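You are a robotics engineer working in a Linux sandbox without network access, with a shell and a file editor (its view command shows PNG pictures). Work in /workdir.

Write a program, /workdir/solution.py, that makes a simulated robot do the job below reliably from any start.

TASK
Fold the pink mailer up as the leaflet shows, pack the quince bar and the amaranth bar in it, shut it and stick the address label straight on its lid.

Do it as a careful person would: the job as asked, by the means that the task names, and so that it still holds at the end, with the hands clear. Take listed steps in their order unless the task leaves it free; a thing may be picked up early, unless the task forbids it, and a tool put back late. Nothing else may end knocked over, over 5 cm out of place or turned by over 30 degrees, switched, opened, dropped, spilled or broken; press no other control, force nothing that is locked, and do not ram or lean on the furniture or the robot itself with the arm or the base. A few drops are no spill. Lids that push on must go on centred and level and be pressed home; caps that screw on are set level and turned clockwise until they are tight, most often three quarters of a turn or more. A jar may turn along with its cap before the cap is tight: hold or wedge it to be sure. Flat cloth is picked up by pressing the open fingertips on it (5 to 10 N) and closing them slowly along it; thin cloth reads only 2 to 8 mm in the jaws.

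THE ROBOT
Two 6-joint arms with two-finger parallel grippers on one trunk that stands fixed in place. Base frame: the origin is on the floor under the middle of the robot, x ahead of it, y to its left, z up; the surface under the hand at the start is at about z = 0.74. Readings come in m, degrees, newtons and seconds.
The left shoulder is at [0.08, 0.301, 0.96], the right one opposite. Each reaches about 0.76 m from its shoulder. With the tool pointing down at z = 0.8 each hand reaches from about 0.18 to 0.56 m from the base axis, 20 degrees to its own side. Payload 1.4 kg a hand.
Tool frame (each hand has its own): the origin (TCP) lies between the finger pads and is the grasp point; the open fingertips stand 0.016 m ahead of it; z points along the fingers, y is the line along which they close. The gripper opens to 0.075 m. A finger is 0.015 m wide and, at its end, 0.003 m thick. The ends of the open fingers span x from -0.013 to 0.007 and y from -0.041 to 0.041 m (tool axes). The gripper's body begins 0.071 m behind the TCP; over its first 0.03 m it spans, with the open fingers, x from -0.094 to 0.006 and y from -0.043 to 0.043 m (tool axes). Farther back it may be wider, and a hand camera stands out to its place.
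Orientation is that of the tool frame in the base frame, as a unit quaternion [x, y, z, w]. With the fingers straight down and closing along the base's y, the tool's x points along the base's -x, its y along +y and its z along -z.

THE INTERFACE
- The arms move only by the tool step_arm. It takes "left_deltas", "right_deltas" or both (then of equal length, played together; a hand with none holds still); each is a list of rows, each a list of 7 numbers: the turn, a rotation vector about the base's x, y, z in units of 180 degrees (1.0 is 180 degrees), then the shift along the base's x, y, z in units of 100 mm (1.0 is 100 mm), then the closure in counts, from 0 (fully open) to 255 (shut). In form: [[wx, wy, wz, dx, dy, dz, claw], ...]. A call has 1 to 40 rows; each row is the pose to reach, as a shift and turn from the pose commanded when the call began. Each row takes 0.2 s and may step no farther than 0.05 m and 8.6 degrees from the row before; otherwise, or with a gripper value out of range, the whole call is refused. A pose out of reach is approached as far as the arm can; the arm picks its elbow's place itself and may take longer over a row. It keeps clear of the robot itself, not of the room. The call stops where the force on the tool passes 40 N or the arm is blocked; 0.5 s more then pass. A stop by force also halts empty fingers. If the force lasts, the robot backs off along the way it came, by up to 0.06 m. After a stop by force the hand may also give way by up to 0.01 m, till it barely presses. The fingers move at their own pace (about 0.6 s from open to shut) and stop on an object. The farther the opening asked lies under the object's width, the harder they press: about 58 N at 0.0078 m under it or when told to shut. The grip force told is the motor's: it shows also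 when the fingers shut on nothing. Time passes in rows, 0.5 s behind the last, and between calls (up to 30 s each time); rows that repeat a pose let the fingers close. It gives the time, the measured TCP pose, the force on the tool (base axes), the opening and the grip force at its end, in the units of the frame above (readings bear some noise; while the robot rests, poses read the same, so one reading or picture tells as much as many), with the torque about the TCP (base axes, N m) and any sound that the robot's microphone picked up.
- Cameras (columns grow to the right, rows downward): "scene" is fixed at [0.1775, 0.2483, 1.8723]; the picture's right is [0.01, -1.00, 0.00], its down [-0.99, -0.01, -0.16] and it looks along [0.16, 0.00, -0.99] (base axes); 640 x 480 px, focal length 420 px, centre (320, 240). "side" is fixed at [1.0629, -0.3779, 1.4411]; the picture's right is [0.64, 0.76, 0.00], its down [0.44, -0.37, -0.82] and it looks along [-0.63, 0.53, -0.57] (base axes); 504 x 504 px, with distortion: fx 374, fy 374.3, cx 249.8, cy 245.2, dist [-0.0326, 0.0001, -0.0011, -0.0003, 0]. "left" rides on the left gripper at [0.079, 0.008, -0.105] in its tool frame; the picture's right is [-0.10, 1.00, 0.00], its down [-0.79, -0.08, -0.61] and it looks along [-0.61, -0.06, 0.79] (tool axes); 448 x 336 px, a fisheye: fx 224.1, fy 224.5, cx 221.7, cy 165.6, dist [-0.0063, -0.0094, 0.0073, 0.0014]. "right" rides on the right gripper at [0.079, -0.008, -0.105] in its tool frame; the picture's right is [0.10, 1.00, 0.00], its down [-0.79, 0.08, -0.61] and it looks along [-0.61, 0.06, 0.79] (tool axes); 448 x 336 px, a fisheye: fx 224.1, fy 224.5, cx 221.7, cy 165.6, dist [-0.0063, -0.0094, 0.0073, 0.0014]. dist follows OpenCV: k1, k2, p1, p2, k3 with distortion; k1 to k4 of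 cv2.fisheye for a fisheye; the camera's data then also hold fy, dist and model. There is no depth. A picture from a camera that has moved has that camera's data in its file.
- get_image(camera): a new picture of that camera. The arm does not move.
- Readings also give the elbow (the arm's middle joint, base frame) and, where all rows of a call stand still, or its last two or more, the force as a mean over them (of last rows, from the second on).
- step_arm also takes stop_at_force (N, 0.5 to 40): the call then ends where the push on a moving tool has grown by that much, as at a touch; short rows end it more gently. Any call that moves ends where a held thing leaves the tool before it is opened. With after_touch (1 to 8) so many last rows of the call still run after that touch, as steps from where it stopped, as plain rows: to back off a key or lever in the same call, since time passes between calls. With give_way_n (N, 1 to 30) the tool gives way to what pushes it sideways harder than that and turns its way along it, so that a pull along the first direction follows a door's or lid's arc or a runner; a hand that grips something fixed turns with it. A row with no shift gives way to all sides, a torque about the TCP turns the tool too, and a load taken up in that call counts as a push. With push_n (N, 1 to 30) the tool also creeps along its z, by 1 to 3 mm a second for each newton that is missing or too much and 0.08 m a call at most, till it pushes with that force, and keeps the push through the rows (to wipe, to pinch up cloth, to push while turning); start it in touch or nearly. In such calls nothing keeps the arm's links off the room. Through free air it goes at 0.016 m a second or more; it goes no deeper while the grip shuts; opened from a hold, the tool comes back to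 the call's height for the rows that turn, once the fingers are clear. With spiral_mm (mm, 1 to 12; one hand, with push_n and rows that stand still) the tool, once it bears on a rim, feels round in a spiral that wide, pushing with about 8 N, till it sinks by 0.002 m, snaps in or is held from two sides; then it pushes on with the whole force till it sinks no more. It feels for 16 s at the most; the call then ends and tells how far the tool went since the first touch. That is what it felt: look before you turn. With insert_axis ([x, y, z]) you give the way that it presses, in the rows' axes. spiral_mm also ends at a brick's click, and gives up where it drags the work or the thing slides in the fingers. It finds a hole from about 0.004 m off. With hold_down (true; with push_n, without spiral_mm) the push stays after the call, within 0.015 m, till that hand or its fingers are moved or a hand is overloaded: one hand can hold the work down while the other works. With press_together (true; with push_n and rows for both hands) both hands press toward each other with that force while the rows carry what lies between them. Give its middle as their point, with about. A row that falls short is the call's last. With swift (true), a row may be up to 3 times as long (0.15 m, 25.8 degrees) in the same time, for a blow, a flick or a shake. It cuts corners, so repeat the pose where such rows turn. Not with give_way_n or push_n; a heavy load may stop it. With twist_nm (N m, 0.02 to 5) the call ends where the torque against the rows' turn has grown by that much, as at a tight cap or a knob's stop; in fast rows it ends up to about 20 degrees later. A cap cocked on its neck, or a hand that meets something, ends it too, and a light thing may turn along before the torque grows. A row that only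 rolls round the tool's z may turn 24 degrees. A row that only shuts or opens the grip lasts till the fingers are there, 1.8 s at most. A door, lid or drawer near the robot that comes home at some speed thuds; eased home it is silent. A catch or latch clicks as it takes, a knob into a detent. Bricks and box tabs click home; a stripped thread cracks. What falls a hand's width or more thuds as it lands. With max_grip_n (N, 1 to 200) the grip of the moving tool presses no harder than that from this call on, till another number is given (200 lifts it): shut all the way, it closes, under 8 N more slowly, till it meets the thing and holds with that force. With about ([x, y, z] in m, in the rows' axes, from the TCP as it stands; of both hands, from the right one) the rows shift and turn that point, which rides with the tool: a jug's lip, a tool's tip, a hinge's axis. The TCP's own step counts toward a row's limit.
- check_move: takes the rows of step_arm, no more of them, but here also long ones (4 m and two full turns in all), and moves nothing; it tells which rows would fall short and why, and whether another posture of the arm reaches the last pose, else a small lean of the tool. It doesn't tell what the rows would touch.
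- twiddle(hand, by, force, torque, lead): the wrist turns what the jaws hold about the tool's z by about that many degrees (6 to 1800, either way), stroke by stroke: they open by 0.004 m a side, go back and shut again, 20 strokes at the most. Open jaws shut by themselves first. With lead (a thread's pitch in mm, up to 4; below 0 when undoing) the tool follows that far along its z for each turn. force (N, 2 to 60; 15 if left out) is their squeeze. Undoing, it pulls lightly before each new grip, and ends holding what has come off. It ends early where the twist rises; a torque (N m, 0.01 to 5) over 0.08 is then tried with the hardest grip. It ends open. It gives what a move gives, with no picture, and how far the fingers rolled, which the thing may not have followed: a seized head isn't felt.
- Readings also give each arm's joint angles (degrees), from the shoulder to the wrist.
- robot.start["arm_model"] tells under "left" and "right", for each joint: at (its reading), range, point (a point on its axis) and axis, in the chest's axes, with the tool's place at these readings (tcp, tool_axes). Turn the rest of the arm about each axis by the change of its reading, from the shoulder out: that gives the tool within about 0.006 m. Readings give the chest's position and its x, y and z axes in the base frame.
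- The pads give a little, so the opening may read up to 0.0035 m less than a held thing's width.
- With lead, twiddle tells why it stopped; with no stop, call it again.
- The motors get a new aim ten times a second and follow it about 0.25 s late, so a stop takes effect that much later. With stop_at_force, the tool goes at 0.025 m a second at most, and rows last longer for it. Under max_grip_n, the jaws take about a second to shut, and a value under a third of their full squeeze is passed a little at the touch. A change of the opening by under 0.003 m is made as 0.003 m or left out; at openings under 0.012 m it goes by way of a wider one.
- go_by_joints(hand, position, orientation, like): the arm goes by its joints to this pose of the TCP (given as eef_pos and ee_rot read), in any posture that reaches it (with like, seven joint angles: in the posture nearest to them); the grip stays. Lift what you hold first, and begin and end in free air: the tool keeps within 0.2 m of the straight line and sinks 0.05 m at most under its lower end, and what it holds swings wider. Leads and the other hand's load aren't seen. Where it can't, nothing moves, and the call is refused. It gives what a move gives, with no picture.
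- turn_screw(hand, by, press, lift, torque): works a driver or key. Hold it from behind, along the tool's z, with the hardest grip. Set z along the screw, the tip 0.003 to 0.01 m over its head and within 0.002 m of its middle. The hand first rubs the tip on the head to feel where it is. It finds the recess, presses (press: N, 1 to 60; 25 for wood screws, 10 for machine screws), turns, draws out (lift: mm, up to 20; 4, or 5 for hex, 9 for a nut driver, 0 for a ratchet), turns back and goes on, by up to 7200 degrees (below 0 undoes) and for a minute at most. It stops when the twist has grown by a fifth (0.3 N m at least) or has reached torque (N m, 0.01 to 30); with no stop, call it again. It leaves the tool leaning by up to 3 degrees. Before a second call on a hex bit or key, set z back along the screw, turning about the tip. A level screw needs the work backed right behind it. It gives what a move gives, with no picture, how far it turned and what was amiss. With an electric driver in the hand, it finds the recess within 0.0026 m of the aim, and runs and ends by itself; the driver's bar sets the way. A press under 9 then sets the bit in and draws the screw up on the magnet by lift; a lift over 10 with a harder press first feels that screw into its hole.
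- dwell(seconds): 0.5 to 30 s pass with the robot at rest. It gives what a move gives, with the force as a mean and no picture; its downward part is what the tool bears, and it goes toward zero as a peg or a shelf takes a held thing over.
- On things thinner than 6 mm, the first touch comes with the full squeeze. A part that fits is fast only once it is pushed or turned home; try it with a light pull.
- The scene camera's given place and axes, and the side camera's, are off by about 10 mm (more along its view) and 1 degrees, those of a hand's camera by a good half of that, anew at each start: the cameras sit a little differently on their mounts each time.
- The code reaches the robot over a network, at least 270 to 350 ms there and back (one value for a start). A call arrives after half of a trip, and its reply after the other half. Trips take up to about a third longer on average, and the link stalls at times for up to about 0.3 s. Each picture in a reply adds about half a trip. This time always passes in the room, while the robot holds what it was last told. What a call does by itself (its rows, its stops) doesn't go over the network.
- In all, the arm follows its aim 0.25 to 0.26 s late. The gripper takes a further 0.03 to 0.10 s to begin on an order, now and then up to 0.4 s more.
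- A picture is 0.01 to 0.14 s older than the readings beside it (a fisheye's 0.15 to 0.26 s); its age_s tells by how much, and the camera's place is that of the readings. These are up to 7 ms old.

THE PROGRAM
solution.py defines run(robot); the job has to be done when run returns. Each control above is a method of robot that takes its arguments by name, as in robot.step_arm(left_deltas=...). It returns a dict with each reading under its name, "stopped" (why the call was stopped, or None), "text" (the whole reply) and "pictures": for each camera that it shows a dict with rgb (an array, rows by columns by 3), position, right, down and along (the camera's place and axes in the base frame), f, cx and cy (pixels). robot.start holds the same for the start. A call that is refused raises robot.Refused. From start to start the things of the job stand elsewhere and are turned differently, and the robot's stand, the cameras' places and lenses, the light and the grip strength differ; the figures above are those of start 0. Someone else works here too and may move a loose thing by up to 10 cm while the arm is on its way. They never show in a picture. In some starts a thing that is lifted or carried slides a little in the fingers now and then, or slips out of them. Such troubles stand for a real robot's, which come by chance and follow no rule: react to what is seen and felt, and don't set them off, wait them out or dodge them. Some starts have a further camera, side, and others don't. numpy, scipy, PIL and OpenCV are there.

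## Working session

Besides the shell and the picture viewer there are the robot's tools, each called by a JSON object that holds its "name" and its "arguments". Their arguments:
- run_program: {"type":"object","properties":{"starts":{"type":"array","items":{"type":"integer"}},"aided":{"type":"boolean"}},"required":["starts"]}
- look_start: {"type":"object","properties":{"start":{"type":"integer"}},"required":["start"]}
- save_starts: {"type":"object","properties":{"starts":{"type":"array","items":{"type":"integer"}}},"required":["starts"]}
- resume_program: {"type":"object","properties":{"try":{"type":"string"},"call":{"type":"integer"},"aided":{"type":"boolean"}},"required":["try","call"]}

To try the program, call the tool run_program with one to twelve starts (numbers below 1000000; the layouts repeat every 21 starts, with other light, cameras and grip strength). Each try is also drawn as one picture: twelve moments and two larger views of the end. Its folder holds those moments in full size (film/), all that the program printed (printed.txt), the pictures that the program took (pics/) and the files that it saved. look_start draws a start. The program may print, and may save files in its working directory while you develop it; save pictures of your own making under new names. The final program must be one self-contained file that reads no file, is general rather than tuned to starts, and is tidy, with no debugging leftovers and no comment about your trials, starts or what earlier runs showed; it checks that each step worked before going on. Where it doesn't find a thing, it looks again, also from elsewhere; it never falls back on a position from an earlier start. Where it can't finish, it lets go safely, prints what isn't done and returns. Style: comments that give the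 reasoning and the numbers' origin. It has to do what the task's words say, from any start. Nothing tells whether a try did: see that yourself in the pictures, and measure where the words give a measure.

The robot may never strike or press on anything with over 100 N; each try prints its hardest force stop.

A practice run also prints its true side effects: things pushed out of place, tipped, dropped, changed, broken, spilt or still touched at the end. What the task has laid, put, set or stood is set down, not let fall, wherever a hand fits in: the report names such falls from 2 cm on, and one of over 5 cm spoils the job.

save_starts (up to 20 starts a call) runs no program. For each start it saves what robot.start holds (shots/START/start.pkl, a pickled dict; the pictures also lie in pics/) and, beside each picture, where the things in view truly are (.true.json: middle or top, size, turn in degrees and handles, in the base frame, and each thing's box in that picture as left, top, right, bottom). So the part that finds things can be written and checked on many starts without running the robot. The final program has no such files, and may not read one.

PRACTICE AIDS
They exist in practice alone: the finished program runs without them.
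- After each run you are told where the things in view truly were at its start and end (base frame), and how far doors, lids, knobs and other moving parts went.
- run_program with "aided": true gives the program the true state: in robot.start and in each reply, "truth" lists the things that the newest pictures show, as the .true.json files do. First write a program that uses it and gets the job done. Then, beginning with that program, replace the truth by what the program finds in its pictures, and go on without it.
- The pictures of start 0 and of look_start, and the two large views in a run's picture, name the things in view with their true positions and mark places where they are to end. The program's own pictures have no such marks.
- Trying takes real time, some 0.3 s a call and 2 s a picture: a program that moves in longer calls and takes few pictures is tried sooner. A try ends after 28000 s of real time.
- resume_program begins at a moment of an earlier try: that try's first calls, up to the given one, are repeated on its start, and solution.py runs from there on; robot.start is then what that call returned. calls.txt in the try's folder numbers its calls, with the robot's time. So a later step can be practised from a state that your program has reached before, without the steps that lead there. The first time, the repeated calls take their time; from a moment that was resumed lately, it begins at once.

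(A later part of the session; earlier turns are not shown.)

{"name": "run_program", "arguments": {"starts": [1050,2107,3158,4210,5262,6315,7367,8419,9471,10523,11575,12627]}}

```text
start 1050: the program ran to its end; ended at 1048 s after 324 calls; force stops 0; side effects: none; picture: runs/141_start1050/film.png
truly, at the start (base frame, m): pink mailer middle [0.494, 0.119, 0.741], turned 63.0 degrees; quince bar middle [0.501, 0.56, 0.75], turned 117.0 degrees; pink mailer inside top [0.49, 0.121, 0.743], turned 63.0 degrees; amaranth bar middle [0.365, 0.464, 0.749], turned -1.0 degrees; address label middle [0.411, -0.248, 0.815], turned -89.0 degrees; pink mailer left lid wing middle [0.297, 0.105, 0.741], turned to 0.0 degrees (shut 90.0, open 0.0); pink mailer left back ear middle [0.37, 0.062, 0.741], turned to 0.0 degrees (shut 90.0, open 0.0); pink mailer left inner wall middle [0.404, -0.056, 0.741], turned to -0.0 degrees (shut 90.0, open 0.0); pink mailer left wall top middle [0.421, -0.023, 0.741], turned to -0.0 degrees (shut 90.0, open 0.0); pink mailer left outer wall middle [0.438, 0.01, 0.741], turned to -0.0 degrees (shut 90.0, open 0.0); pink mailer tuck flap middle [0.271, 0.233, 0.741], turned to -0.0 degrees (shut 90.0, open 0.0); pink mailer lid middle [0.343, 0.196, 0.741], turned to -0.0 degrees (shut 90.0, open 0.0); pink mailer right lid wing middle [0.39, 0.287, 0.741], turned to 0.0 degrees (shut 90.0, open 0.0); pink mailer back wall middle [0.417, 0.158, 0.741], turned to -0.0 degrees (shut 90.0, open 0.0); pink mailer left front ear middle [0.519, -0.015, 0.741], turned to -0.0 degrees (shut 90.0, open 0.0); pink mailer right back ear middle [0.468, 0.253, 0.741], turned to 0.0 degrees (shut 90.0, open 0.0)
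truly, at the end (base frame, m): pink mailer middle [0.389, 0.083, 0.746], turned 2.0 degrees; quince bar middle [0.501, 0.56, 0.75], turned 117.0 degrees; pink mailer inside top [0.389, 0.087, 0.747], turned 2.0 degrees; amaranth bar middle [0.365, 0.464, 0.749], turned -1.0 degrees; address label middle [0.411, -0.248, 0.815], turned -89.0 degrees; pink mailer tuck flap middle [0.379, 0.332, 0.742], turned to 0.1 degrees (shut 90.0, open 0.0); pink mailer left lid wing middle [0.28, 0.247, 0.742], turned to 0.2 degrees (shut 90.0, open 0.0); pink mailer lid middle [0.382, 0.252, 0.742], turned to -0.3 degrees (shut 90.0, open 0.0); label feeder middle [0.454, -0.247, 0.777], turned -89.0 degrees; pink mailer left back ear middle [0.278, 0.162, 0.742], turned to 0.3 degrees (shut 90.0, open 0.0)
truly, parts that move: pink mailer left lid wing turns from 90 (shut) to 0 (open) degrees: 0 at the start, 0 to 0.4 on the way, 0.2 at the end; pink mailer left back ear turns from 90 (shut) to 0 (open) degrees: 0 at the start, 0 to 0.5 on the way, 0.3 at the end; pink mailer left inner wall turns from 90 (shut) to 0 (open) degrees: -0 at the start, -0.1 to -0 on the way, -0.1 at the end; pink mailer left wall top turns from 90 (shut) to 0 (open) degrees: -0 at the start, -0 to 0.7 on the way, 0.3 at the end; pink mailer left outer wall turns from 90 (shut) to 0 (open) degrees: -0 at the start, -0.1 to 0.3 on the way, 0 at the end; pink mailer tuck flap turns from 90 (shut) to 0 (open) degrees: -0 at the start, -0 to 0.3 on the way, 0.1 at the end; pink mailer lid turns from 90 (shut) to 0 (open) degrees: -0 at the start, -0.3 to -0 on the way, -0.3 at the end; pink mailer right lid wing turns from 90 (shut) to 0 (open) degrees: 0 at the start, 0 to 0.3 on the way, 0.1 at the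 end
Trouble while trying to raise the back wall: the back wall does not stand
Trouble while trying to raise the back wall: the back wall does not stand
Trouble while trying to raise the back wall: the back wall does not stand
Trouble while trying to raise the back wall: the back wall does not stand
Trouble while trying to raise the back wall: the back wall does not stand
Trouble while trying to raise the back wall: the back wall does not stand
Not done: raise the back wall; raise the front wall; fold the ears; fold the left side wall; fold the right side wall; pack the quince bar; pack the amaranth bar; fold the right wing; fold the left wing; shut the lid; stick the label on; check that the lid has stayed shut

start 2107: the program ran to its end; ended at 1377 s after 484 calls; force stops 0; side effects: none; picture: runs/141_start2107/film.png
truly, at the start (base frame, m): pink mailer middle [0.411, -0.051, 0.741], turned 112.0 degrees; quince bar middle [0.322, 0.277, 0.75], turned -74.0 degrees; pink mailer inside top [0.407, -0.052, 0.743], turned 112.0 degrees; amaranth bar middle [0.496, 0.159, 0.749], turned 127.0 degrees; address label middle [0.377, -0.406, 0.815], turned -90.0 degrees; pink mailer right wall top middle [0.351, 0.097, 0.741], turned to -0.0 degrees (shut 90.0, open 0.0); pink mailer right inner wall middle [0.337, 0.131, 0.741], turned to -0.0 degrees (shut 90.0, open 0.0); pink mailer right outer wall middle [0.365, 0.063, 0.741], turned to -0.0 degrees (shut 90.0, open 0.0); pink mailer back wall middle [0.331, -0.083, 0.741], turned to -0.0 degrees (shut 90.0, open 0.0); pink mailer lid middle [0.254, -0.115, 0.741], turned to -0.0 degrees (shut 90.0, open 0.0); pink mailer left lid wing middle [0.293, -0.209, 0.741], turned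 to 0.0 degrees (shut 90.0, open 0.0); pink mailer left back ear middle [0.373, -0.182, 0.741], turned to 0.0 degrees (shut 90.0, open 0.0); pink mailer right back ear middle [0.292, 0.017, 0.741], turned to 0.0 degrees (shut 90.0, open 0.0); pink mailer right front ear middle [0.448, 0.081, 0.741], turned to -0.0 degrees (shut 90.0, open 0.0); pink mailer tuck flap middle [0.18, -0.145, 0.741], turned to -0.0 degrees (shut 90.0, open 0.0); pink mailer right lid wing middle [0.216, -0.02, 0.741], turned to 0.0 degrees (shut 90.0, open 0.0)
truly, at the end (base frame, m): pink mailer middle [0.408, 0.068, 0.741], turned -81.0 degrees; quince bar middle [0.407, 0.063, 0.753], turned -81.0 degrees; pink mailer inside top [0.412, 0.069, 0.743], turned -81.0 degrees; amaranth bar middle [0.406, 0.063, 0.772], turned 99.0 degrees; address label middle [0.394, 0.048, 0.809], turned -82.0 degrees; label feeder middle [0.42, -0.406, 0.777], turned -90.0 degrees
truly, parts that move: pink mailer right wall top turns from 90 (shut) to 0 (open) degrees: -0 at the start, -0 to 98 on the way, 92.5 at the end; pink mailer right inner wall turns from 90 (shut) to 0 (open) degrees: -0 at the start, -0 to 112.5 on the way, 86.9 at the end; pink mailer right outer wall turns from 90 (shut) to 0 (open) degrees: -0 at the start, -0.1 to 90.3 on the way, 89.6 at the end; pink mailer back wall turns from 90 (shut) to 0 (open) degrees: -0 at the start, -0.1 to 145.8 on the way, 91.1 at the end; pink mailer lid turns from 90 (shut) to 0 (open) degrees: -0 at the start, -2 to 91.5 on the way, 91.5 at the end; pink mailer left lid wing turns from 90 (shut) to 0 (open) degrees: 0 at the start, 0 to 153.4 on the way, 90.7 at the end; pink mailer left back ear turns from 90 (shut) to 0 (open) degrees: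 0 at the start, -25.5 to 159.2 on the way, 89.5 at the end; pink mailer right back ear turns from 90 (shut) to 0 (open) degrees: 0 at the start, -25.5 to 151.3 on the way, 89.5 at the end
The mailer is folded, packed, shut and labelled.

start 3158: the program ran to its end; ended at 1271 s after 455 calls; force stops 0; side effects: none; picture: runs/141_start3158/film.png
truly, at the start (base frame, m): pink mailer middle [0.454, 0.024, 0.741], turned -25.0 degrees; quince bar middle [0.397, 0.309, 0.75], turned 22.0 degrees; pink mailer inside top [0.456, 0.027, 0.743], turned -25.0 degrees; amaranth bar middle [0.545, 0.481, 0.749], turned 68.0 degrees; address label middle [0.388, -0.358, 0.815], turned -79.0 degrees; label feeder middle [0.43, -0.349, 0.777], turned -79.0 degrees; pink mailer left lid wing middle [0.432, 0.22, 0.741], turned to 0.0 degrees (shut 90.0, open 0.0); pink mailer front wall middle [0.419, -0.054, 0.741], turned to 0.0 degrees (shut 90.0, open 0.0)
truly, at the end (base frame, m): pink mailer middle [0.384, 0.071, 0.741], turned -80.0 degrees; quince bar middle [0.385, 0.067, 0.753], turned -80.0 degrees; pink mailer inside top [0.388, 0.071, 0.743], turned -80.0 degrees; amaranth bar middle [0.384, 0.071, 0.772], turned -79.0 degrees; address label middle [0.389, 0.053, 0.809], turned -80.0 degrees; label feeder middle [0.43, -0.349, 0.777], turned -79.0 degrees
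truly, parts that move: pink mailer left lid wing turns from 90 (shut) to 0 (open) degrees: 0 at the start, 0 to 154.1 on the way, 91.2 at the end; pink mailer front wall turns from 90 (shut) to 0 (open) degrees: 0 at the start, -2.3 to 147.2 on the way, 89.3 at the end; pink mailer back wall turns from 90 (shut) to 0 (open) degrees: -0 at the start, -0.1 to 147.3 on the way, 91.1 at the end; pink mailer left outer wall turns from 90 (shut) to 0 (open) degrees: -0 at the start, -6.2 to 90.5 on the way, 89.6 at the end; pink mailer left front ear turns from 90 (shut) to 0 (open) degrees: -0 at the start, -27.9 to 165.3 on the way, 89.5 at the end; pink mailer right outer wall turns from 90 (shut) to 0 (open) degrees: -0 at the start, -0.1 to 90.4 on the way, 89.6 at the end; pink mailer right front ear turns from 90 (shut) to 0 (open) degrees: -0 at the start, -27.9 to 153.6 on the way, 89.5 at the end; pink mailer left back ear turns from 90 (shut) to 0 (open) degrees: 0 at the start, -28.2 to 152.8 on the way, 89.5 at the end
The mailer is folded, packed, shut and labelled.

start 4210: the program ran to its end; ended at 1318 s after 482 calls; force stops 0; side effects: none; picture: runs/141_start4210/film.png
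truly, at the start (base frame, m): pink mailer middle [0.495, -0.106, 0.741], turned 1.0 degrees; quince bar middle [0.443, 0.288, 0.75], turned -122.0 degrees; pink mailer inside top [0.495, -0.102, 0.743], turned 1.0 degrees; amaranth bar middle [0.416, 0.423, 0.749], turned 52.0 degrees; address label middle [0.314, -0.318, 0.815], turned -105.0 degrees; pink mailer left front ear middle [0.388, -0.191, 0.741], turned to -0.0 degrees (shut 90.0, open 0.0); pink mailer left wall top middle [0.335, -0.108, 0.741], turned to -0.0 degrees (shut 90.0, open 0.0); pink mailer left outer wall middle [0.372, -0.108, 0.741], turned to -0.0 degrees (shut 90.0, open 0.0); pink mailer left inner wall middle [0.298, -0.109, 0.741], turned to -0.0 degrees (shut 90.0, open 0.0); pink mailer left lid wing middle [0.39, 0.061, 0.741], turned to 0.0 degrees (shut 90.0, open 0.0); label feeder middle [0.355, -0.329, 0.777], turned -105.0 degrees; pink mailer front wall middle [0.496, -0.191, 0.741], turned to 0.0 degrees (shut 90.0, open 0.0); pink mailer left back ear middle [0.386, -0.023, 0.741], turned to 0.0 degrees (shut 90.0, open 0.0); pink mailer tuck flap middle [0.491, 0.144, 0.741], turned to -0.0 degrees (shut 90.0, open 0.0); pink mailer lid middle [0.492, 0.064, 0.741], turned to -0.0 degrees (shut 90.0, open 0.0); pink mailer back wall middle [0.493, -0.02, 0.741], turned to -0.0 degrees (shut 90.0, open 0.0)
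truly, at the end (base frame, m): pink mailer middle [0.396, 0.067, 0.741], turned -81.0 degrees; quince bar middle [0.396, 0.065, 0.753], turned 99.0 degrees; pink mailer inside top [0.4, 0.068, 0.743], turned -81.0 degrees; amaranth bar middle [0.395, 0.064, 0.772], turned -81.0 degrees; address label middle [0.4, 0.05, 0.809], turned -81.0 degrees; label feeder middle [0.355, -0.329, 0.777], turned -105.0 degrees
truly, parts that move: pink mailer left front ear turns from 90 (shut) to 0 (open) degrees: -0 at the start, -29.1 to 166.4 on the way, 89.5 at the end; pink mailer left wall top turns from 90 (shut) to 0 (open) degrees: -0 at the start, -17.4 to 97.2 on the way, 91.8 at the end; pink mailer left outer wall turns from 90 (shut) to 0 (open) degrees: -0 at the start, -0 to 90.6 on the way, 89.6 at the end; pink mailer left inner wall turns from 90 (shut) to 0 (open) degrees: -0 at the start, -0 to 110.6 on the way, 87.6 at the end; pink mailer left lid wing turns from 90 (shut) to 0 (open) degrees: 0 at the start, 0 to 152.8 on the way, 90.3 at the end; pink mailer front wall turns from 90 (shut) to 0 (open) degrees: 0 at the start, -1.4 to 147.5 on the way, 89.3 at the end; pink mailer left back ear turns from 90 (shut) to 0 (open) degrees: 0 at the start, -27.7 to 154.9 on the way, 89.5 at the end; pink mailer tuck flap turns from 90 (shut) to 0 (open) degrees: -0 at the start, -0 to 126.9 on the way, 88.1 at the end
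Trouble while trying to set the bars aside: stopped in row 5 (left hand): the held thing left the tool; the commanded pose is now the measured one
The mailer is folded, packed, shut and labelled.

start 5262: the program ran to its end; ended at 1379 s after 496 calls; force stops 0; side effects: none; picture: runs/141_start5262/film.png
truly, at the start (base frame, m): pink mailer middle [0.46, 0.147, 0.741], turned 165.0 degrees; quince bar middle [0.262, 0.407, 0.75], turned -26.0 degrees; pink mailer inside top [0.459, 0.143, 0.743], turned 165.0 degrees; amaranth bar middle [0.571, 0.442, 0.749], turned 79.0 degrees; address label middle [0.323, -0.26, 0.815], turned -90.0 degrees; pink mailer right lid wing middle [0.318, 0.01, 0.741], turned to 0.0 degrees (shut 90.0, open 0.0); pink mailer right back ear middle [0.334, 0.094, 0.741], turned to 0.0 degrees (shut 90.0, open 0.0); pink mailer right inner wall middle [0.27, 0.198, 0.741], turned to -0.0 degrees (shut 90.0, open 0.0); pink mailer right wall top middle [0.305, 0.188, 0.741], turned to -0.0 degrees (shut 90.0, open 0.0); pink mailer lid middle [0.416, -0.017, 0.741], turned to -0.0 degrees (shut 90.0, open 0.0); pink mailer tuck flap middle [0.396, -0.094, 0.741], turned to -0.0 degrees (shut 90.0, open 0.0); pink mailer right front ear middle [0.377, 0.256, 0.741], turned to -0.0 degrees (shut 90.0, open 0.0); pink mailer right outer wall middle [0.342, 0.179, 0.741], turned to -0.0 degrees (shut 90.0, open 0.0); pink mailer back wall middle [0.438, 0.064, 0.741], turned to -0.0 degrees (shut 90.0, open 0.0); pink mailer front wall middle [0.482, 0.23, 0.741], turned to 0.0 degrees (shut 90.0, open 0.0); label feeder middle [0.366, -0.26, 0.777], turned -90.0 degrees
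truly, at the end (base frame, m): pink mailer middle [0.393, 0.068, 0.741], turned -81.0 degrees; quince bar middle [0.393, 0.066, 0.753], turned -80.0 degrees; pink mailer inside top [0.397, 0.069, 0.743], turned -81.0 degrees; amaranth bar middle [0.393, 0.066, 0.772], turned -80.0 degrees; address label middle [0.396, 0.051, 0.809], turned -80.0 degrees; label feeder middle [0.366, -0.26, 0.777], turned -90.0 degrees
truly, parts that move: pink mailer right lid wing turns from 90 (shut) to 0 (open) degrees: 0 at the start, 0 to 154.9 on the way, 91.6 at the end; pink mailer right back ear turns from 90 (shut) to 0 (open) degrees: 0 at the start, -27.9 to 157.1 on the way, 89.5 at the end; pink mailer right inner wall turns from 90 (shut) to 0 (open) degrees: -0 at the start, -0 to 111 on the way, 85 at the end; pink mailer right wall top turns from 90 (shut) to 0 (open) degrees: -0 at the start, -0 to 98.4 on the way, 94.4 at the end; pink mailer lid turns from 90 (shut) to 0 (open) degrees: -0 at the start, -4.7 to 91.5 on the way, 91.5 at the end; pink mailer tuck flap turns from 90 (shut) to 0 (open) degrees: -0 at the start, -0 to 130.1 on the way, 88.1 at the end; pink mailer right front ear turns from 90 (shut) to 0 (open) degrees: -0 at the start, -24.8 to 150.4 on the way, 89.5 at the end; pink mailer right outer wall turns from 90 (shut) to 0 (open) degrees: -0 at the start, -0.1 to 90.4 on the way, 89.6 at the end
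The mailer is folded, packed, shut and labelled.

start 6315: the program ran to its end; ended at 1490 s after 518 calls; force stops 0; side effects: none; picture: runs/141_start6315/film.png
truly, at the start (base frame, m): pink mailer middle [0.438, -0.042, 0.741], turned 15.0 degrees; quince bar middle [0.458, 0.38, 0.75], turned -76.0 degrees; pink mailer inside top [0.437, -0.038, 0.743], turned 15.0 degrees; amaranth bar middle [0.332, 0.301, 0.749], turned -16.0 degrees; address label middle [0.321, -0.318, 0.815], turned -84.0 degrees; pink mailer left outer wall middle [0.32, -0.074, 0.741], turned to -0.0 degrees (shut 90.0, open 0.0); pink mailer left wall top middle [0.284, -0.084, 0.741], turned to -0.0 degrees (shut 90.0, open 0.0); pink mailer left front ear middle [0.356, -0.151, 0.741], turned to -0.0 degrees (shut 90.0, open 0.0); pink mailer left inner wall middle [0.249, -0.094, 0.741], turned to -0.0 degrees (shut 90.0, open 0.0); pink mailer left back ear middle [0.312, 0.011, 0.741], turned to 0.0 degrees (shut 90.0, open 0.0); pink mailer front wall middle [0.461, -0.124, 0.741], turned to 0.0 degrees (shut 90.0, open 0.0); pink mailer left lid wing middle [0.295, 0.094, 0.741], turned to 0.0 degrees (shut 90.0, open 0.0); pink mailer back wall middle [0.415, 0.041, 0.741], turned to -0.0 degrees (shut 90.0, open 0.0); pink mailer tuck flap middle [0.371, 0.199, 0.741], turned to -0.0 degrees (shut 90.0, open 0.0); pink mailer lid middle [0.393, 0.122, 0.741], turned to -0.0 degrees (shut 90.0, open 0.0); label feeder middle [0.364, -0.314, 0.777], turned -84.0 degrees
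truly, at the end (base frame, m): pink mailer middle [0.406, 0.064, 0.741], turned -82.0 degrees; quince bar middle [0.402, 0.062, 0.753], turned -82.0 degrees; pink mailer inside top [0.41, 0.064, 0.743], turned -82.0 degrees; amaranth bar middle [0.403, 0.062, 0.772], turned -82.0 degrees; address label middle [0.413, 0.048, 0.809], turned -83.0 degrees; label feeder middle [0.364, -0.314, 0.777], turned -84.0 degrees
truly, parts that move: pink mailer left outer wall turns from 90 (shut) to 0 (open) degrees: -0 at the start, -0 to 90.6 on the way, 89.6 at the end; pink mailer left wall top turns from 90 (shut) to 0 (open) degrees: -0 at the start, -0.8 to 97.9 on the way, 91 at the end; pink mailer left front ear turns from 90 (shut) to 0 (open) degrees: -0 at the start, -24.4 to 166.9 on the way, 89.5 at the end; pink mailer left inner wall turns from 90 (shut) to 0 (open) degrees: -0 at the start, -0.5 to 110.8 on the way, 88.3 at the end; pink mailer left back ear turns from 90 (shut) to 0 (open) degrees: 0 at the start, -28.6 to 157.3 on the way, 89.5 at the end; pink mailer front wall turns from 90 (shut) to 0 (open) degrees: 0 at the start, -0.5 to 145.4 on the way, 89.3 at the end; pink mailer left lid wing turns from 90 (shut) to 0 (open) degrees: 0 at the start, 0 to 154.9 on the way, 91.2 at the end; pink mailer back wall turns from 90 (shut) to 0 (open) degrees: -0 at the start, -0 to 147.4 on the way, 91.1 at the end
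The mailer is folded, packed, shut and labelled.

start 7367: the program ran to its end; ended at 1471 s after 524 calls; force stops 0; side effects: none; picture: runs/141_start7367/film.png
truly, at the start (base frame, m): pink mailer middle [0.504, -0.013, 0.741], turned 136.0 degrees; quince bar middle [0.671, 0.196, 0.75], turned 145.0 degrees; pink mailer inside top [0.501, -0.016, 0.743], turned 136.0 degrees; amaranth bar middle [0.598, 0.358, 0.749], turned 78.0 degrees; address label middle [0.46, -0.402, 0.815], turned -80.0 degrees; pink mailer right lid wing middle [0.313, -0.062, 0.741], turned to 0.0 degrees (shut 90.0, open 0.0); pink mailer tuck flap middle [0.33, -0.191, 0.741], turned to -0.0 degrees (shut 90.0, open 0.0); pink mailer lid middle [0.386, -0.134, 0.741], turned to -0.0 degrees (shut 90.0, open 0.0); pink mailer right back ear middle [0.369, 0.003, 0.741], turned to 0.0 degrees (shut 90.0, open 0.0); pink mailer back wall middle [0.444, -0.074, 0.741], turned to -0.0 degrees (shut 90.0, open 0.0); pink mailer right outer wall middle [0.417, 0.073, 0.741], turned to -0.0 degrees (shut 90.0, open 0.0); pink mailer right wall top middle [0.39, 0.099, 0.741], turned to -0.0 degrees (shut 90.0, open 0.0); pink mailer left lid wing middle [0.459, -0.205, 0.741], turned to 0.0 degrees (shut 90.0, open 0.0); pink mailer right inner wall middle [0.364, 0.125, 0.741], turned to -0.0 degrees (shut 90.0, open 0.0); pink mailer left back ear middle [0.522, -0.148, 0.741], turned to 0.0 degrees (shut 90.0, open 0.0); pink mailer right front ear middle [0.486, 0.123, 0.741], turned to -0.0 degrees (shut 90.0, open 0.0)
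truly, at the end (base frame, m): pink mailer middle [0.419, 0.076, 0.741], turned -81.0 degrees; quince bar middle [0.414, 0.072, 0.753], turned 100.0 degrees; pink mailer inside top [0.423, 0.077, 0.743], turned -81.0 degrees; amaranth bar middle [0.417, 0.073, 0.772], turned 100.0 degrees; address label middle [0.422, 0.06, 0.809], turned -83.0 degrees; label feeder middle [0.502, -0.395, 0.777], turned -80.0 degrees
truly, parts that move: pink mailer right lid wing turns from 90 (shut) to 0 (open) degrees: 0 at the start, 0 to 152.2 on the way, 90 at the end; pink mailer tuck flap turns from 90 (shut) to 0 (open) degrees: -0 at the start, -0 to 130.3 on the way, 88.1 at the end; pink mailer lid turns from 90 (shut) to 0 (open) degrees: -0 at the start, -3.1 to 91.5 on the way, 91.5 at the end; pink mailer right back ear turns from 90 (shut) to 0 (open) degrees: 0 at the start, -26.7 to 157.7 on the way, 89.5 at the end; pink mailer back wall turns from 90 (shut) to 0 (open) degrees: -0 at the start, -0 to 146.2 on the way, 91.1 at the end; pink mailer right outer wall turns from 90 (shut) to 0 (open) degrees: -0 at the start, -0.1 to 90.4 on the way, 89.6 at the end; pink mailer right wall top turns from 90 (shut) to 0 (open) degrees: -0 at the start, -0 to 99 on the way, 93.8 at the end; pink mailer left lid wing turns from 90 (shut) to 0 (open) degrees: 0 at the start, 0 to 151.7 on the way, 89.8 at the end
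The mailer is folded, packed, shut and labelled.

start 8419: the program ran to its end; ended at 1332 s after 485 calls; force stops 0; side effects: none; picture: runs/141_start8419/film.png
truly, at the start (base frame, m): pink mailer middle [0.45, 0.004, 0.741], turned -63.0 degrees; quince bar middle [0.58, 0.257, 0.75], turned 10.0 degrees; pink mailer inside top [0.454, 0.006, 0.743], turned -63.0 degrees; amaranth bar middle [0.54, 0.38, 0.749], turned 137.0 degrees; address label middle [0.419, -0.313, 0.815], turned -117.0 degrees; pink mailer front wall middle [0.374, -0.035, 0.741], turned to 0.0 degrees (shut 90.0, open 0.0); pink mailer right front ear middle [0.425, -0.13, 0.741], turned to -0.0 degrees (shut 90.0, open 0.0); pink mailer left front ear middle [0.326, 0.061, 0.741], turned to -0.0 degrees (shut 90.0, open 0.0); pink mailer right outer wall middle [0.506, -0.104, 0.741], turned to -0.0 degrees (shut 90.0, open 0.0); pink mailer left outer wall middle [0.394, 0.113, 0.741], turned to -0.0 degrees (shut 90.0, open 0.0); pink mailer right wall top middle [0.523, -0.138, 0.741], turned to -0.0 degrees (shut 90.0, open 0.0); pink mailer left wall top middle [0.377, 0.146, 0.741], turned to -0.0 degrees (shut 90.0, open 0.0); pink mailer back wall middle [0.526, 0.044, 0.741], turned to -0.0 degrees (shut 90.0, open 0.0); pink mailer right inner wall middle [0.54, -0.17, 0.741], turned to -0.0 degrees (shut 90.0, open 0.0); pink mailer right back ear middle [0.574, -0.053, 0.741], turned to 0.0 degrees (shut 90.0, open 0.0); pink mailer left inner wall middle [0.36, 0.179, 0.741], turned to -0.0 degrees (shut 90.0, open 0.0)
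truly, at the end (base frame, m): pink mailer middle [0.397, 0.063, 0.741], turned -81.0 degrees; quince bar middle [0.395, 0.063, 0.753], turned -81.0 degrees; pink mailer inside top [0.4, 0.064, 0.743], turned -81.0 degrees; amaranth bar middle [0.394, 0.062, 0.772], turned 99.0 degrees; address label middle [0.4, 0.048, 0.809], turned -82.0 degrees; label feeder middle [0.457, -0.333, 0.777], turned -117.0 degrees
truly, parts that move: pink mailer front wall turns from 90 (shut) to 0 (open) degrees: 0 at the start, -2.5 to 147.2 on the way, 89.3 at the end; pink mailer right front ear turns from 90 (shut) to 0 (open) degrees: -0 at the start, -27.9 to 156.2 on the way, 89.5 at the end; pink mailer left front ear turns from 90 (shut) to 0 (open) degrees: -0 at the start, -27.9 to 164.3 on the way, 89.5 at the end; pink mailer right outer wall turns from 90 (shut) to 0 (open) degrees: -0 at the start, -0.1 to 90.4 on the way, 89.6 at the end; pink mailer left outer wall turns from 90 (shut) to 0 (open) degrees: -0 at the start, -5.6 to 90.5 on the way, 89.6 at the end; pink mailer right wall top turns from 90 (shut) to 0 (open) degrees: -0 at the start, -0 to 99.3 on the way, 94.1 at the end; pink mailer left wall top turns from 90 (shut) to 0 (open) degrees: -0 at the start, -2 to 98.3 on the way, 91.6 at the end; pink mailer back wall turns from 90 (shut) to 0 (open) degrees: -0 at the start, -0.1 to 147 on the way, 91.1 at the end
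Trouble while trying to set the bars aside: stopped in row 3 (left hand): the held thing left the tool; the commanded pose is now the measured one
The mailer is folded, packed, shut and labelled.

start 9471: the program ran to its end; ended at 1261 s after 451 calls; force stops 0; side effects: none; picture: runs/141_start9471/film.png
truly, at the start (base frame, m): pink mailer middle [0.494, 0.119, 0.741], turned 63.0 degrees; quince bar middle [0.501, 0.56, 0.75], turned 117.0 degrees; pink mailer inside top [0.49, 0.121, 0.743], turned 63.0 degrees; amaranth bar middle [0.365, 0.464, 0.749], turned -1.0 degrees; address label middle [0.411, -0.248, 0.815], turned -89.0 degrees; pink mailer right lid wing middle [0.39, 0.287, 0.741], turned to 0.0 degrees (shut 90.0, open 0.0); pink mailer left lid wing middle [0.297, 0.105, 0.741], turned to 0.0 degrees (shut 90.0, open 0.0); pink mailer left back ear middle [0.37, 0.062, 0.741], turned to 0.0 degrees (shut 90.0, open 0.0); pink mailer tuck flap middle [0.271, 0.233, 0.741], turned to -0.0 degrees (shut 90.0, open 0.0); pink mailer left inner wall middle [0.404, -0.056, 0.741], turned to -0.0 degrees (shut 90.0, open 0.0); pink mailer lid middle [0.343, 0.196, 0.741], turned to -0.0 degrees (shut 90.0, open 0.0); pink mailer left wall top middle [0.421, -0.023, 0.741], turned to -0.0 degrees (shut 90.0, open 0.0); pink mailer right back ear middle [0.468, 0.253, 0.741], turned to 0.0 degrees (shut 90.0, open 0.0); pink mailer left outer wall middle [0.438, 0.01, 0.741], turned to -0.0 degrees (shut 90.0, open 0.0); pink mailer back wall middle [0.417, 0.158, 0.741], turned to -0.0 degrees (shut 90.0, open 0.0); pink mailer right outer wall middle [0.549, 0.228, 0.741], turned to -0.0 degrees (shut 90.0, open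 0.0)
truly, at the end (base frame, m): pink mailer middle [0.403, 0.064, 0.741], turned -80.0 degrees; quince bar middle [0.398, 0.069, 0.753], turned -79.0 degrees; pink mailer inside top [0.406, 0.065, 0.743], turned -80.0 degrees; amaranth bar middle [0.4, 0.062, 0.772], turned -80.0 degrees; address label middle [0.402, 0.045, 0.809], turned -78.0 degrees; label feeder middle [0.454, -0.247, 0.777], turned -89.0 degrees
truly, parts that move: pink mailer right lid wing turns from 90 (shut) to 0 (open) degrees: 0 at the start, -1.9 to 151.1 on the way, 89.2 at the end; pink mailer left lid wing turns from 90 (shut) to 0 (open) degrees: 0 at the start, 0 to 152 on the way, 89.4 at the end; pink mailer left back ear turns from 90 (shut) to 0 (open) degrees: 0 at the start, -30.2 to 159 on the way, 89.5 at the end; pink mailer tuck flap turns from 90 (shut) to 0 (open) degrees: -0 at the start, -2.3 to 121.1 on the way, 88.1 at the end; pink mailer left inner wall turns from 90 (shut) to 0 (open) degrees: -0 at the start, -0.1 to 110.7 on the way, 88.3 at the end; pink mailer lid turns from 90 (shut) to 0 (open) degrees: -0 at the start, -7.2 to 91.5 on the way, 91.5 at the end; pink mailer left wall top turns from 90 (shut) to 0 (open) degrees: -0 at the start, -0 to 98.2 on the way, 91.1 at the end; pink mailer right back ear turns from 90 (shut) to 0 (open) degrees: 0 at the start, -30.2 to 164 on the way, 89.7 at the end
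The mailer is folded, packed, shut and labelled.

start 10523: the program ran to its end; ended at 1395 s after 490 calls; force stops 0; side effects: none; picture: runs/141_start10523/film.png
truly, at the start (base frame, m): pink mailer middle [0.375, -0.019, 0.741], turned -68.0 degrees; quince bar middle [0.354, 0.323, 0.75], turned 17.0 degrees; pink mailer inside top [0.378, -0.018, 0.743], turned -68.0 degrees; amaranth bar middle [0.543, 0.259, 0.749], turned -116.0 degrees; address label middle [0.458, -0.297, 0.815], turned -123.0 degrees; pink mailer left inner wall middle [0.301, 0.163, 0.741], turned to -0.0 degrees (shut 90.0, open 0.0); pink mailer left back ear middle [0.412, 0.112, 0.741], turned to 0.0 degrees (shut 90.0, open 0.0); pink mailer left wall top middle [0.315, 0.129, 0.741], turned to -0.0 degrees (shut 90.0, open 0.0); pink mailer left outer wall middle [0.329, 0.094, 0.741], turned to -0.0 degrees (shut 90.0, open 0.0); pink mailer right front ear middle [0.337, -0.15, 0.741], turned to -0.0 degrees (shut 90.0, open 0.0); pink mailer left lid wing middle [0.493, 0.139, 0.741], turned to 0.0 degrees (shut 90.0, open 0.0); pink mailer front wall middle [0.296, -0.051, 0.741], turned to 0.0 degrees (shut 90.0, open 0.0); pink mailer right outer wall middle [0.421, -0.133, 0.741], turned to -0.0 degrees (shut 90.0, open 0.0); pink mailer right wall top middle [0.435, -0.167, 0.741], turned to -0.0 degrees (shut 90.0, open 0.0); pink mailer left front ear middle [0.256, 0.049, 0.741], turned to -0.0 degrees (shut 90.0, open 0.0); pink mailer back wall middle [0.454, 0.013, 0.741], turned to -0.0 degrees (shut 90.0, open 0.0)
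truly, at the end (base frame, m): pink mailer middle [0.398, 0.074, 0.741], turned -80.0 degrees; quince bar middle [0.394, 0.069, 0.753], turned -81.0 degrees; pink mailer inside top [0.401, 0.075, 0.743], turned -80.0 degrees; amaranth bar middle [0.395, 0.071, 0.772], turned 100.0 degrees; address label middle [0.401, 0.058, 0.809], turned -81.0 degrees; label feeder middle [0.494, -0.321, 0.777], turned -123.0 degrees
truly, parts that move: pink mailer left inner wall turns from 90 (shut) to 0 (open) degrees: -0 at the start, -0.2 to 106.7 on the way, 88.3 at the end; pink mailer left back ear turns from 90 (shut) to 0 (open) degrees: 0 at the start, -27.9 to 153.5 on the way, 89.5 at the end; pink mailer left wall top turns from 90 (shut) to 0 (open) degrees: -0 at the start, -18.7 to 98.3 on the way, 91.1 at the end; pink mailer left outer wall turns from 90 (shut) to 0 (open) degrees: -0 at the start, -0.1 to 90.5 on the way, 89.6 at the end; pink mailer right front ear turns from 90 (shut) to 0 (open) degrees: -0 at the start, -28.4 to 154.4 on the way, 89.5 at the end; pink mailer left lid wing turns from 90 (shut) to 0 (open) degrees: 0 at the start, 0 to 151.3 on the way, 89.3 at the end; pink mailer front wall turns from 90 (shut) to 0 (open) degrees: 0 at the start, 0 to 147.4 on the way, 89.3 at the end; pink mailer right outer wall turns from 90 (shut) to 0 (open) degrees: -0 at the start, -0.1 to 90.4 on the way, 89.6 at the end
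The mailer is folded, packed, shut and labelled.

start 11575: the program ran to its end; ended at 1383 s after 502 calls; force stops 0; side effects: none; picture: runs/141_start11575/film.png
truly, at the start (base frame, m): pink mailer middle [0.437, 0.025, 0.741], turned 142.0 degrees; quince bar middle [0.43, 0.295, 0.75], turned -56.0 degrees; pink mailer inside top [0.434, 0.022, 0.743], turned 142.0 degrees; amaranth bar middle [0.327, 0.413, 0.749], turned 65.0 degrees; address label middle [0.48, -0.339, 0.815], turned -63.0 degrees; pink mailer lid middle [0.333, -0.109, 0.741], turned to -0.0 degrees (shut 90.0, open 0.0); pink mailer right lid wing middle [0.253, -0.046, 0.741], turned to 0.0 degrees (shut 90.0, open 0.0); pink mailer back wall middle [0.385, -0.043, 0.741], turned to -0.0 degrees (shut 90.0, open 0.0); pink mailer tuck flap middle [0.284, -0.172, 0.741], turned to -0.0 degrees (shut 90.0, open 0.0); pink mailer right back ear middle [0.3, 0.024, 0.741], turned to 0.0 degrees (shut 90.0, open 0.0); pink mailer left lid wing middle [0.414, -0.171, 0.741], turned to 0.0 degrees (shut 90.0, open 0.0); pink mailer left back ear middle [0.471, -0.107, 0.741], turned to 0.0 degrees (shut 90.0, open 0.0); pink mailer right inner wall middle [0.281, 0.145, 0.741], turned to -0.0 degrees (shut 90.0, open 0.0); pink mailer right wall top middle [0.31, 0.123, 0.741], turned to -0.0 degrees (shut 90.0, open 0.0); pink mailer right front ear middle [0.403, 0.158, 0.741], turned to -0.0 degrees (shut 90.0, open 0.0); pink mailer right outer wall middle [0.34, 0.1, 0.741], turned to -0.0 degrees (shut 90.0, open 0.0)
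truly, at the end (base frame, m): pink mailer middle [0.422, 0.075, 0.741], turned -63.0 degrees; quince bar middle [0.419, 0.074, 0.753], turned -64.0 degrees; pink mailer inside top [0.426, 0.077, 0.743], turned -63.0 degrees; amaranth bar middle [0.418, 0.074, 0.772], turned -64.0 degrees; address label middle [0.427, 0.054, 0.809], turned -64.0 degrees; label feeder middle [0.518, -0.319, 0.777], turned -63.0 degrees
truly, parts that move: pink mailer lid turns from 90 (shut) to 0 (open) degrees: -0 at the start, -5.6 to 91.5 on the way, 91.5 at the end; pink mailer right lid wing turns from 90 (shut) to 0 (open) degrees: 0 at the start, -0.1 to 150.1 on the way, 89.1 at the end; pink mailer back wall turns from 90 (shut) to 0 (open) degrees: -0 at the start, -0 to 147.6 on the way, 91.1 at the end; pink mailer tuck flap turns from 90 (shut) to 0 (open) degrees: -0 at the start, -0.8 to 121.5 on the way, 88.1 at the end; pink mailer right back ear turns from 90 (shut) to 0 (open) degrees: 0 at the start, -29.7 to 157.9 on the way, 89.5 at the end; pink mailer left lid wing turns from 90 (shut) to 0 (open) degrees: 0 at the start, 0 to 150.5 on the way, 89.1 at the end; pink mailer left back ear turns from 90 (shut) to 0 (open) degrees: 0 at the start, -29.7 to 156.7 on the way, 89.5 at the end; pink mailer right inner wall turns from 90 (shut) to 0 (open) degrees: -0 at the start, -0 to 110.1 on the way, 89 at the end
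The mailer is folded, packed, shut and labelled.

start 12627: the program ran to its end; ended at 1417 s after 516 calls; force stops 0; side effects: none; picture: runs/141_start12627/film.png
truly, at the start (base frame, m): pink mailer middle [0.473, 0.004, 0.741], turned -137.0 degrees; quince bar middle [0.386, 0.225, 0.75], turned -33.0 degrees; pink mailer inside top [0.476, 0.001, 0.743], turned -137.0 degrees; amaranth bar middle [0.594, 0.403, 0.749], turned -8.0 degrees; address label middle [0.431, -0.378, 0.815], turned -67.0 degrees; pink mailer right inner wall middle [0.33, -0.131, 0.741], turned to -0.0 degrees (shut 90.0, open 0.0); pink mailer right wall top middle [0.357, -0.106, 0.741], turned to -0.0 degrees (shut 90.0, open 0.0); pink mailer right outer wall middle [0.384, -0.08, 0.741], turned to -0.0 degrees (shut 90.0, open 0.0); pink mailer right front ear middle [0.337, -0.009, 0.741], turned to -0.0 degrees (shut 90.0, open 0.0); pink mailer right back ear middle [0.452, -0.131, 0.741], turned to 0.0 degrees (shut 90.0, open 0.0); pink mailer front wall middle [0.415, 0.066, 0.741], turned to 0.0 degrees (shut 90.0, open 0.0); pink mailer right lid wing middle [0.515, -0.189, 0.741], turned to 0.0 degrees (shut 90.0, open 0.0); pink mailer left front ear middle [0.494, 0.139, 0.741], turned to -0.0 degrees (shut 90.0, open 0.0); pink mailer back wall middle [0.532, -0.059, 0.741], turned to -0.0 degrees (shut 90.0, open 0.0); label feeder middle [0.471, -0.361, 0.777], turned -67.0 degrees; pink mailer lid middle [0.589, -0.12, 0.741], turned to -0.0 degrees (shut 90.0, open 0.0)
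truly, at the end (base frame, m): pink mailer middle [0.435, 0.085, 0.741], turned -61.0 degrees; quince bar middle [0.433, 0.083, 0.753], turned -61.0 degrees; pink mailer inside top [0.439, 0.087, 0.743], turned -61.0 degrees; amaranth bar middle [0.434, 0.079, 0.772], turned -62.0 degrees; address label middle [0.443, 0.065, 0.809], turned -61.0 degrees; label feeder middle [0.471, -0.361, 0.777], turned -67.0 degrees
truly, parts that move: pink mailer right inner wall turns from 90 (shut) to 0 (open) degrees: -0 at the start, -0.1 to 112 on the way, 86.2 at the end; pink mailer right wall top turns from 90 (shut) to 0 (open) degrees: -0 at the start, -0 to 99.1 on the way, 93.2 at the end; pink mailer right outer wall turns from 90 (shut) to 0 (open) degrees: -0 at the start, -0.1 to 90.4 on the way, 89.6 at the end; pink mailer right front ear turns from 90 (shut) to 0 (open) degrees: -0 at the start, -27.7 to 153.6 on the way, 89.5 at the end; pink mailer right back ear turns from 90 (shut) to 0 (open) degrees: 0 at the start, -27.9 to 164.1 on the way, 89.9 at the end; pink mailer front wall turns from 90 (shut) to 0 (open) degrees: 0 at the start, -0.5 to 146.5 on the way, 89.3 at the end; pink mailer right lid wing turns from 90 (shut) to 0 (open) degrees: 0 at the start, 0 to 151.9 on the way, 89.8 at the end; pink mailer left front ear turns from 90 (shut) to 0 (open) degrees: -0 at the start, -27.7 to 162.3 on the way, 89.5 at the end
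Trouble while trying to pack the quince bar: the quince bar does not lie between the fingers
The mailer is folded, packed, shut and labelled.
```

```bash
cd /workdir; ls; wc -l src/*.py; cat cfg.json; ls runs | tail -15
```

```text
__pycache__
cal_2.pkl
calib.py
cam.py
cfg.json
cl.sh
dev.py
dry.py
dry2.py
exp.py
kin.py
lg.sh
lib.py
log.txt
main.py
mk.sh
model.py
mont.py
opt.py
pics
runs
shape.py
shots
sm.sh
solution.py
src
start0
steps.py
tmp
wrapper.py
   183 src/a_geometry.py
    92 src/b_mailer.py
   292 src/c_vision.py
   257 src/d_arms.py
   414 src/e_job.py
   391 src/f_fold.py
   344 src/g_finish.py
  1973 total
{}
140_start214
140_start215
140_start216
141_start1050
141_start10523
141_start11575
141_start12627
141_start2107
141_start3158
141_start4210
141_start5262
141_start6315
141_start7367
141_start8419
141_start9471
```

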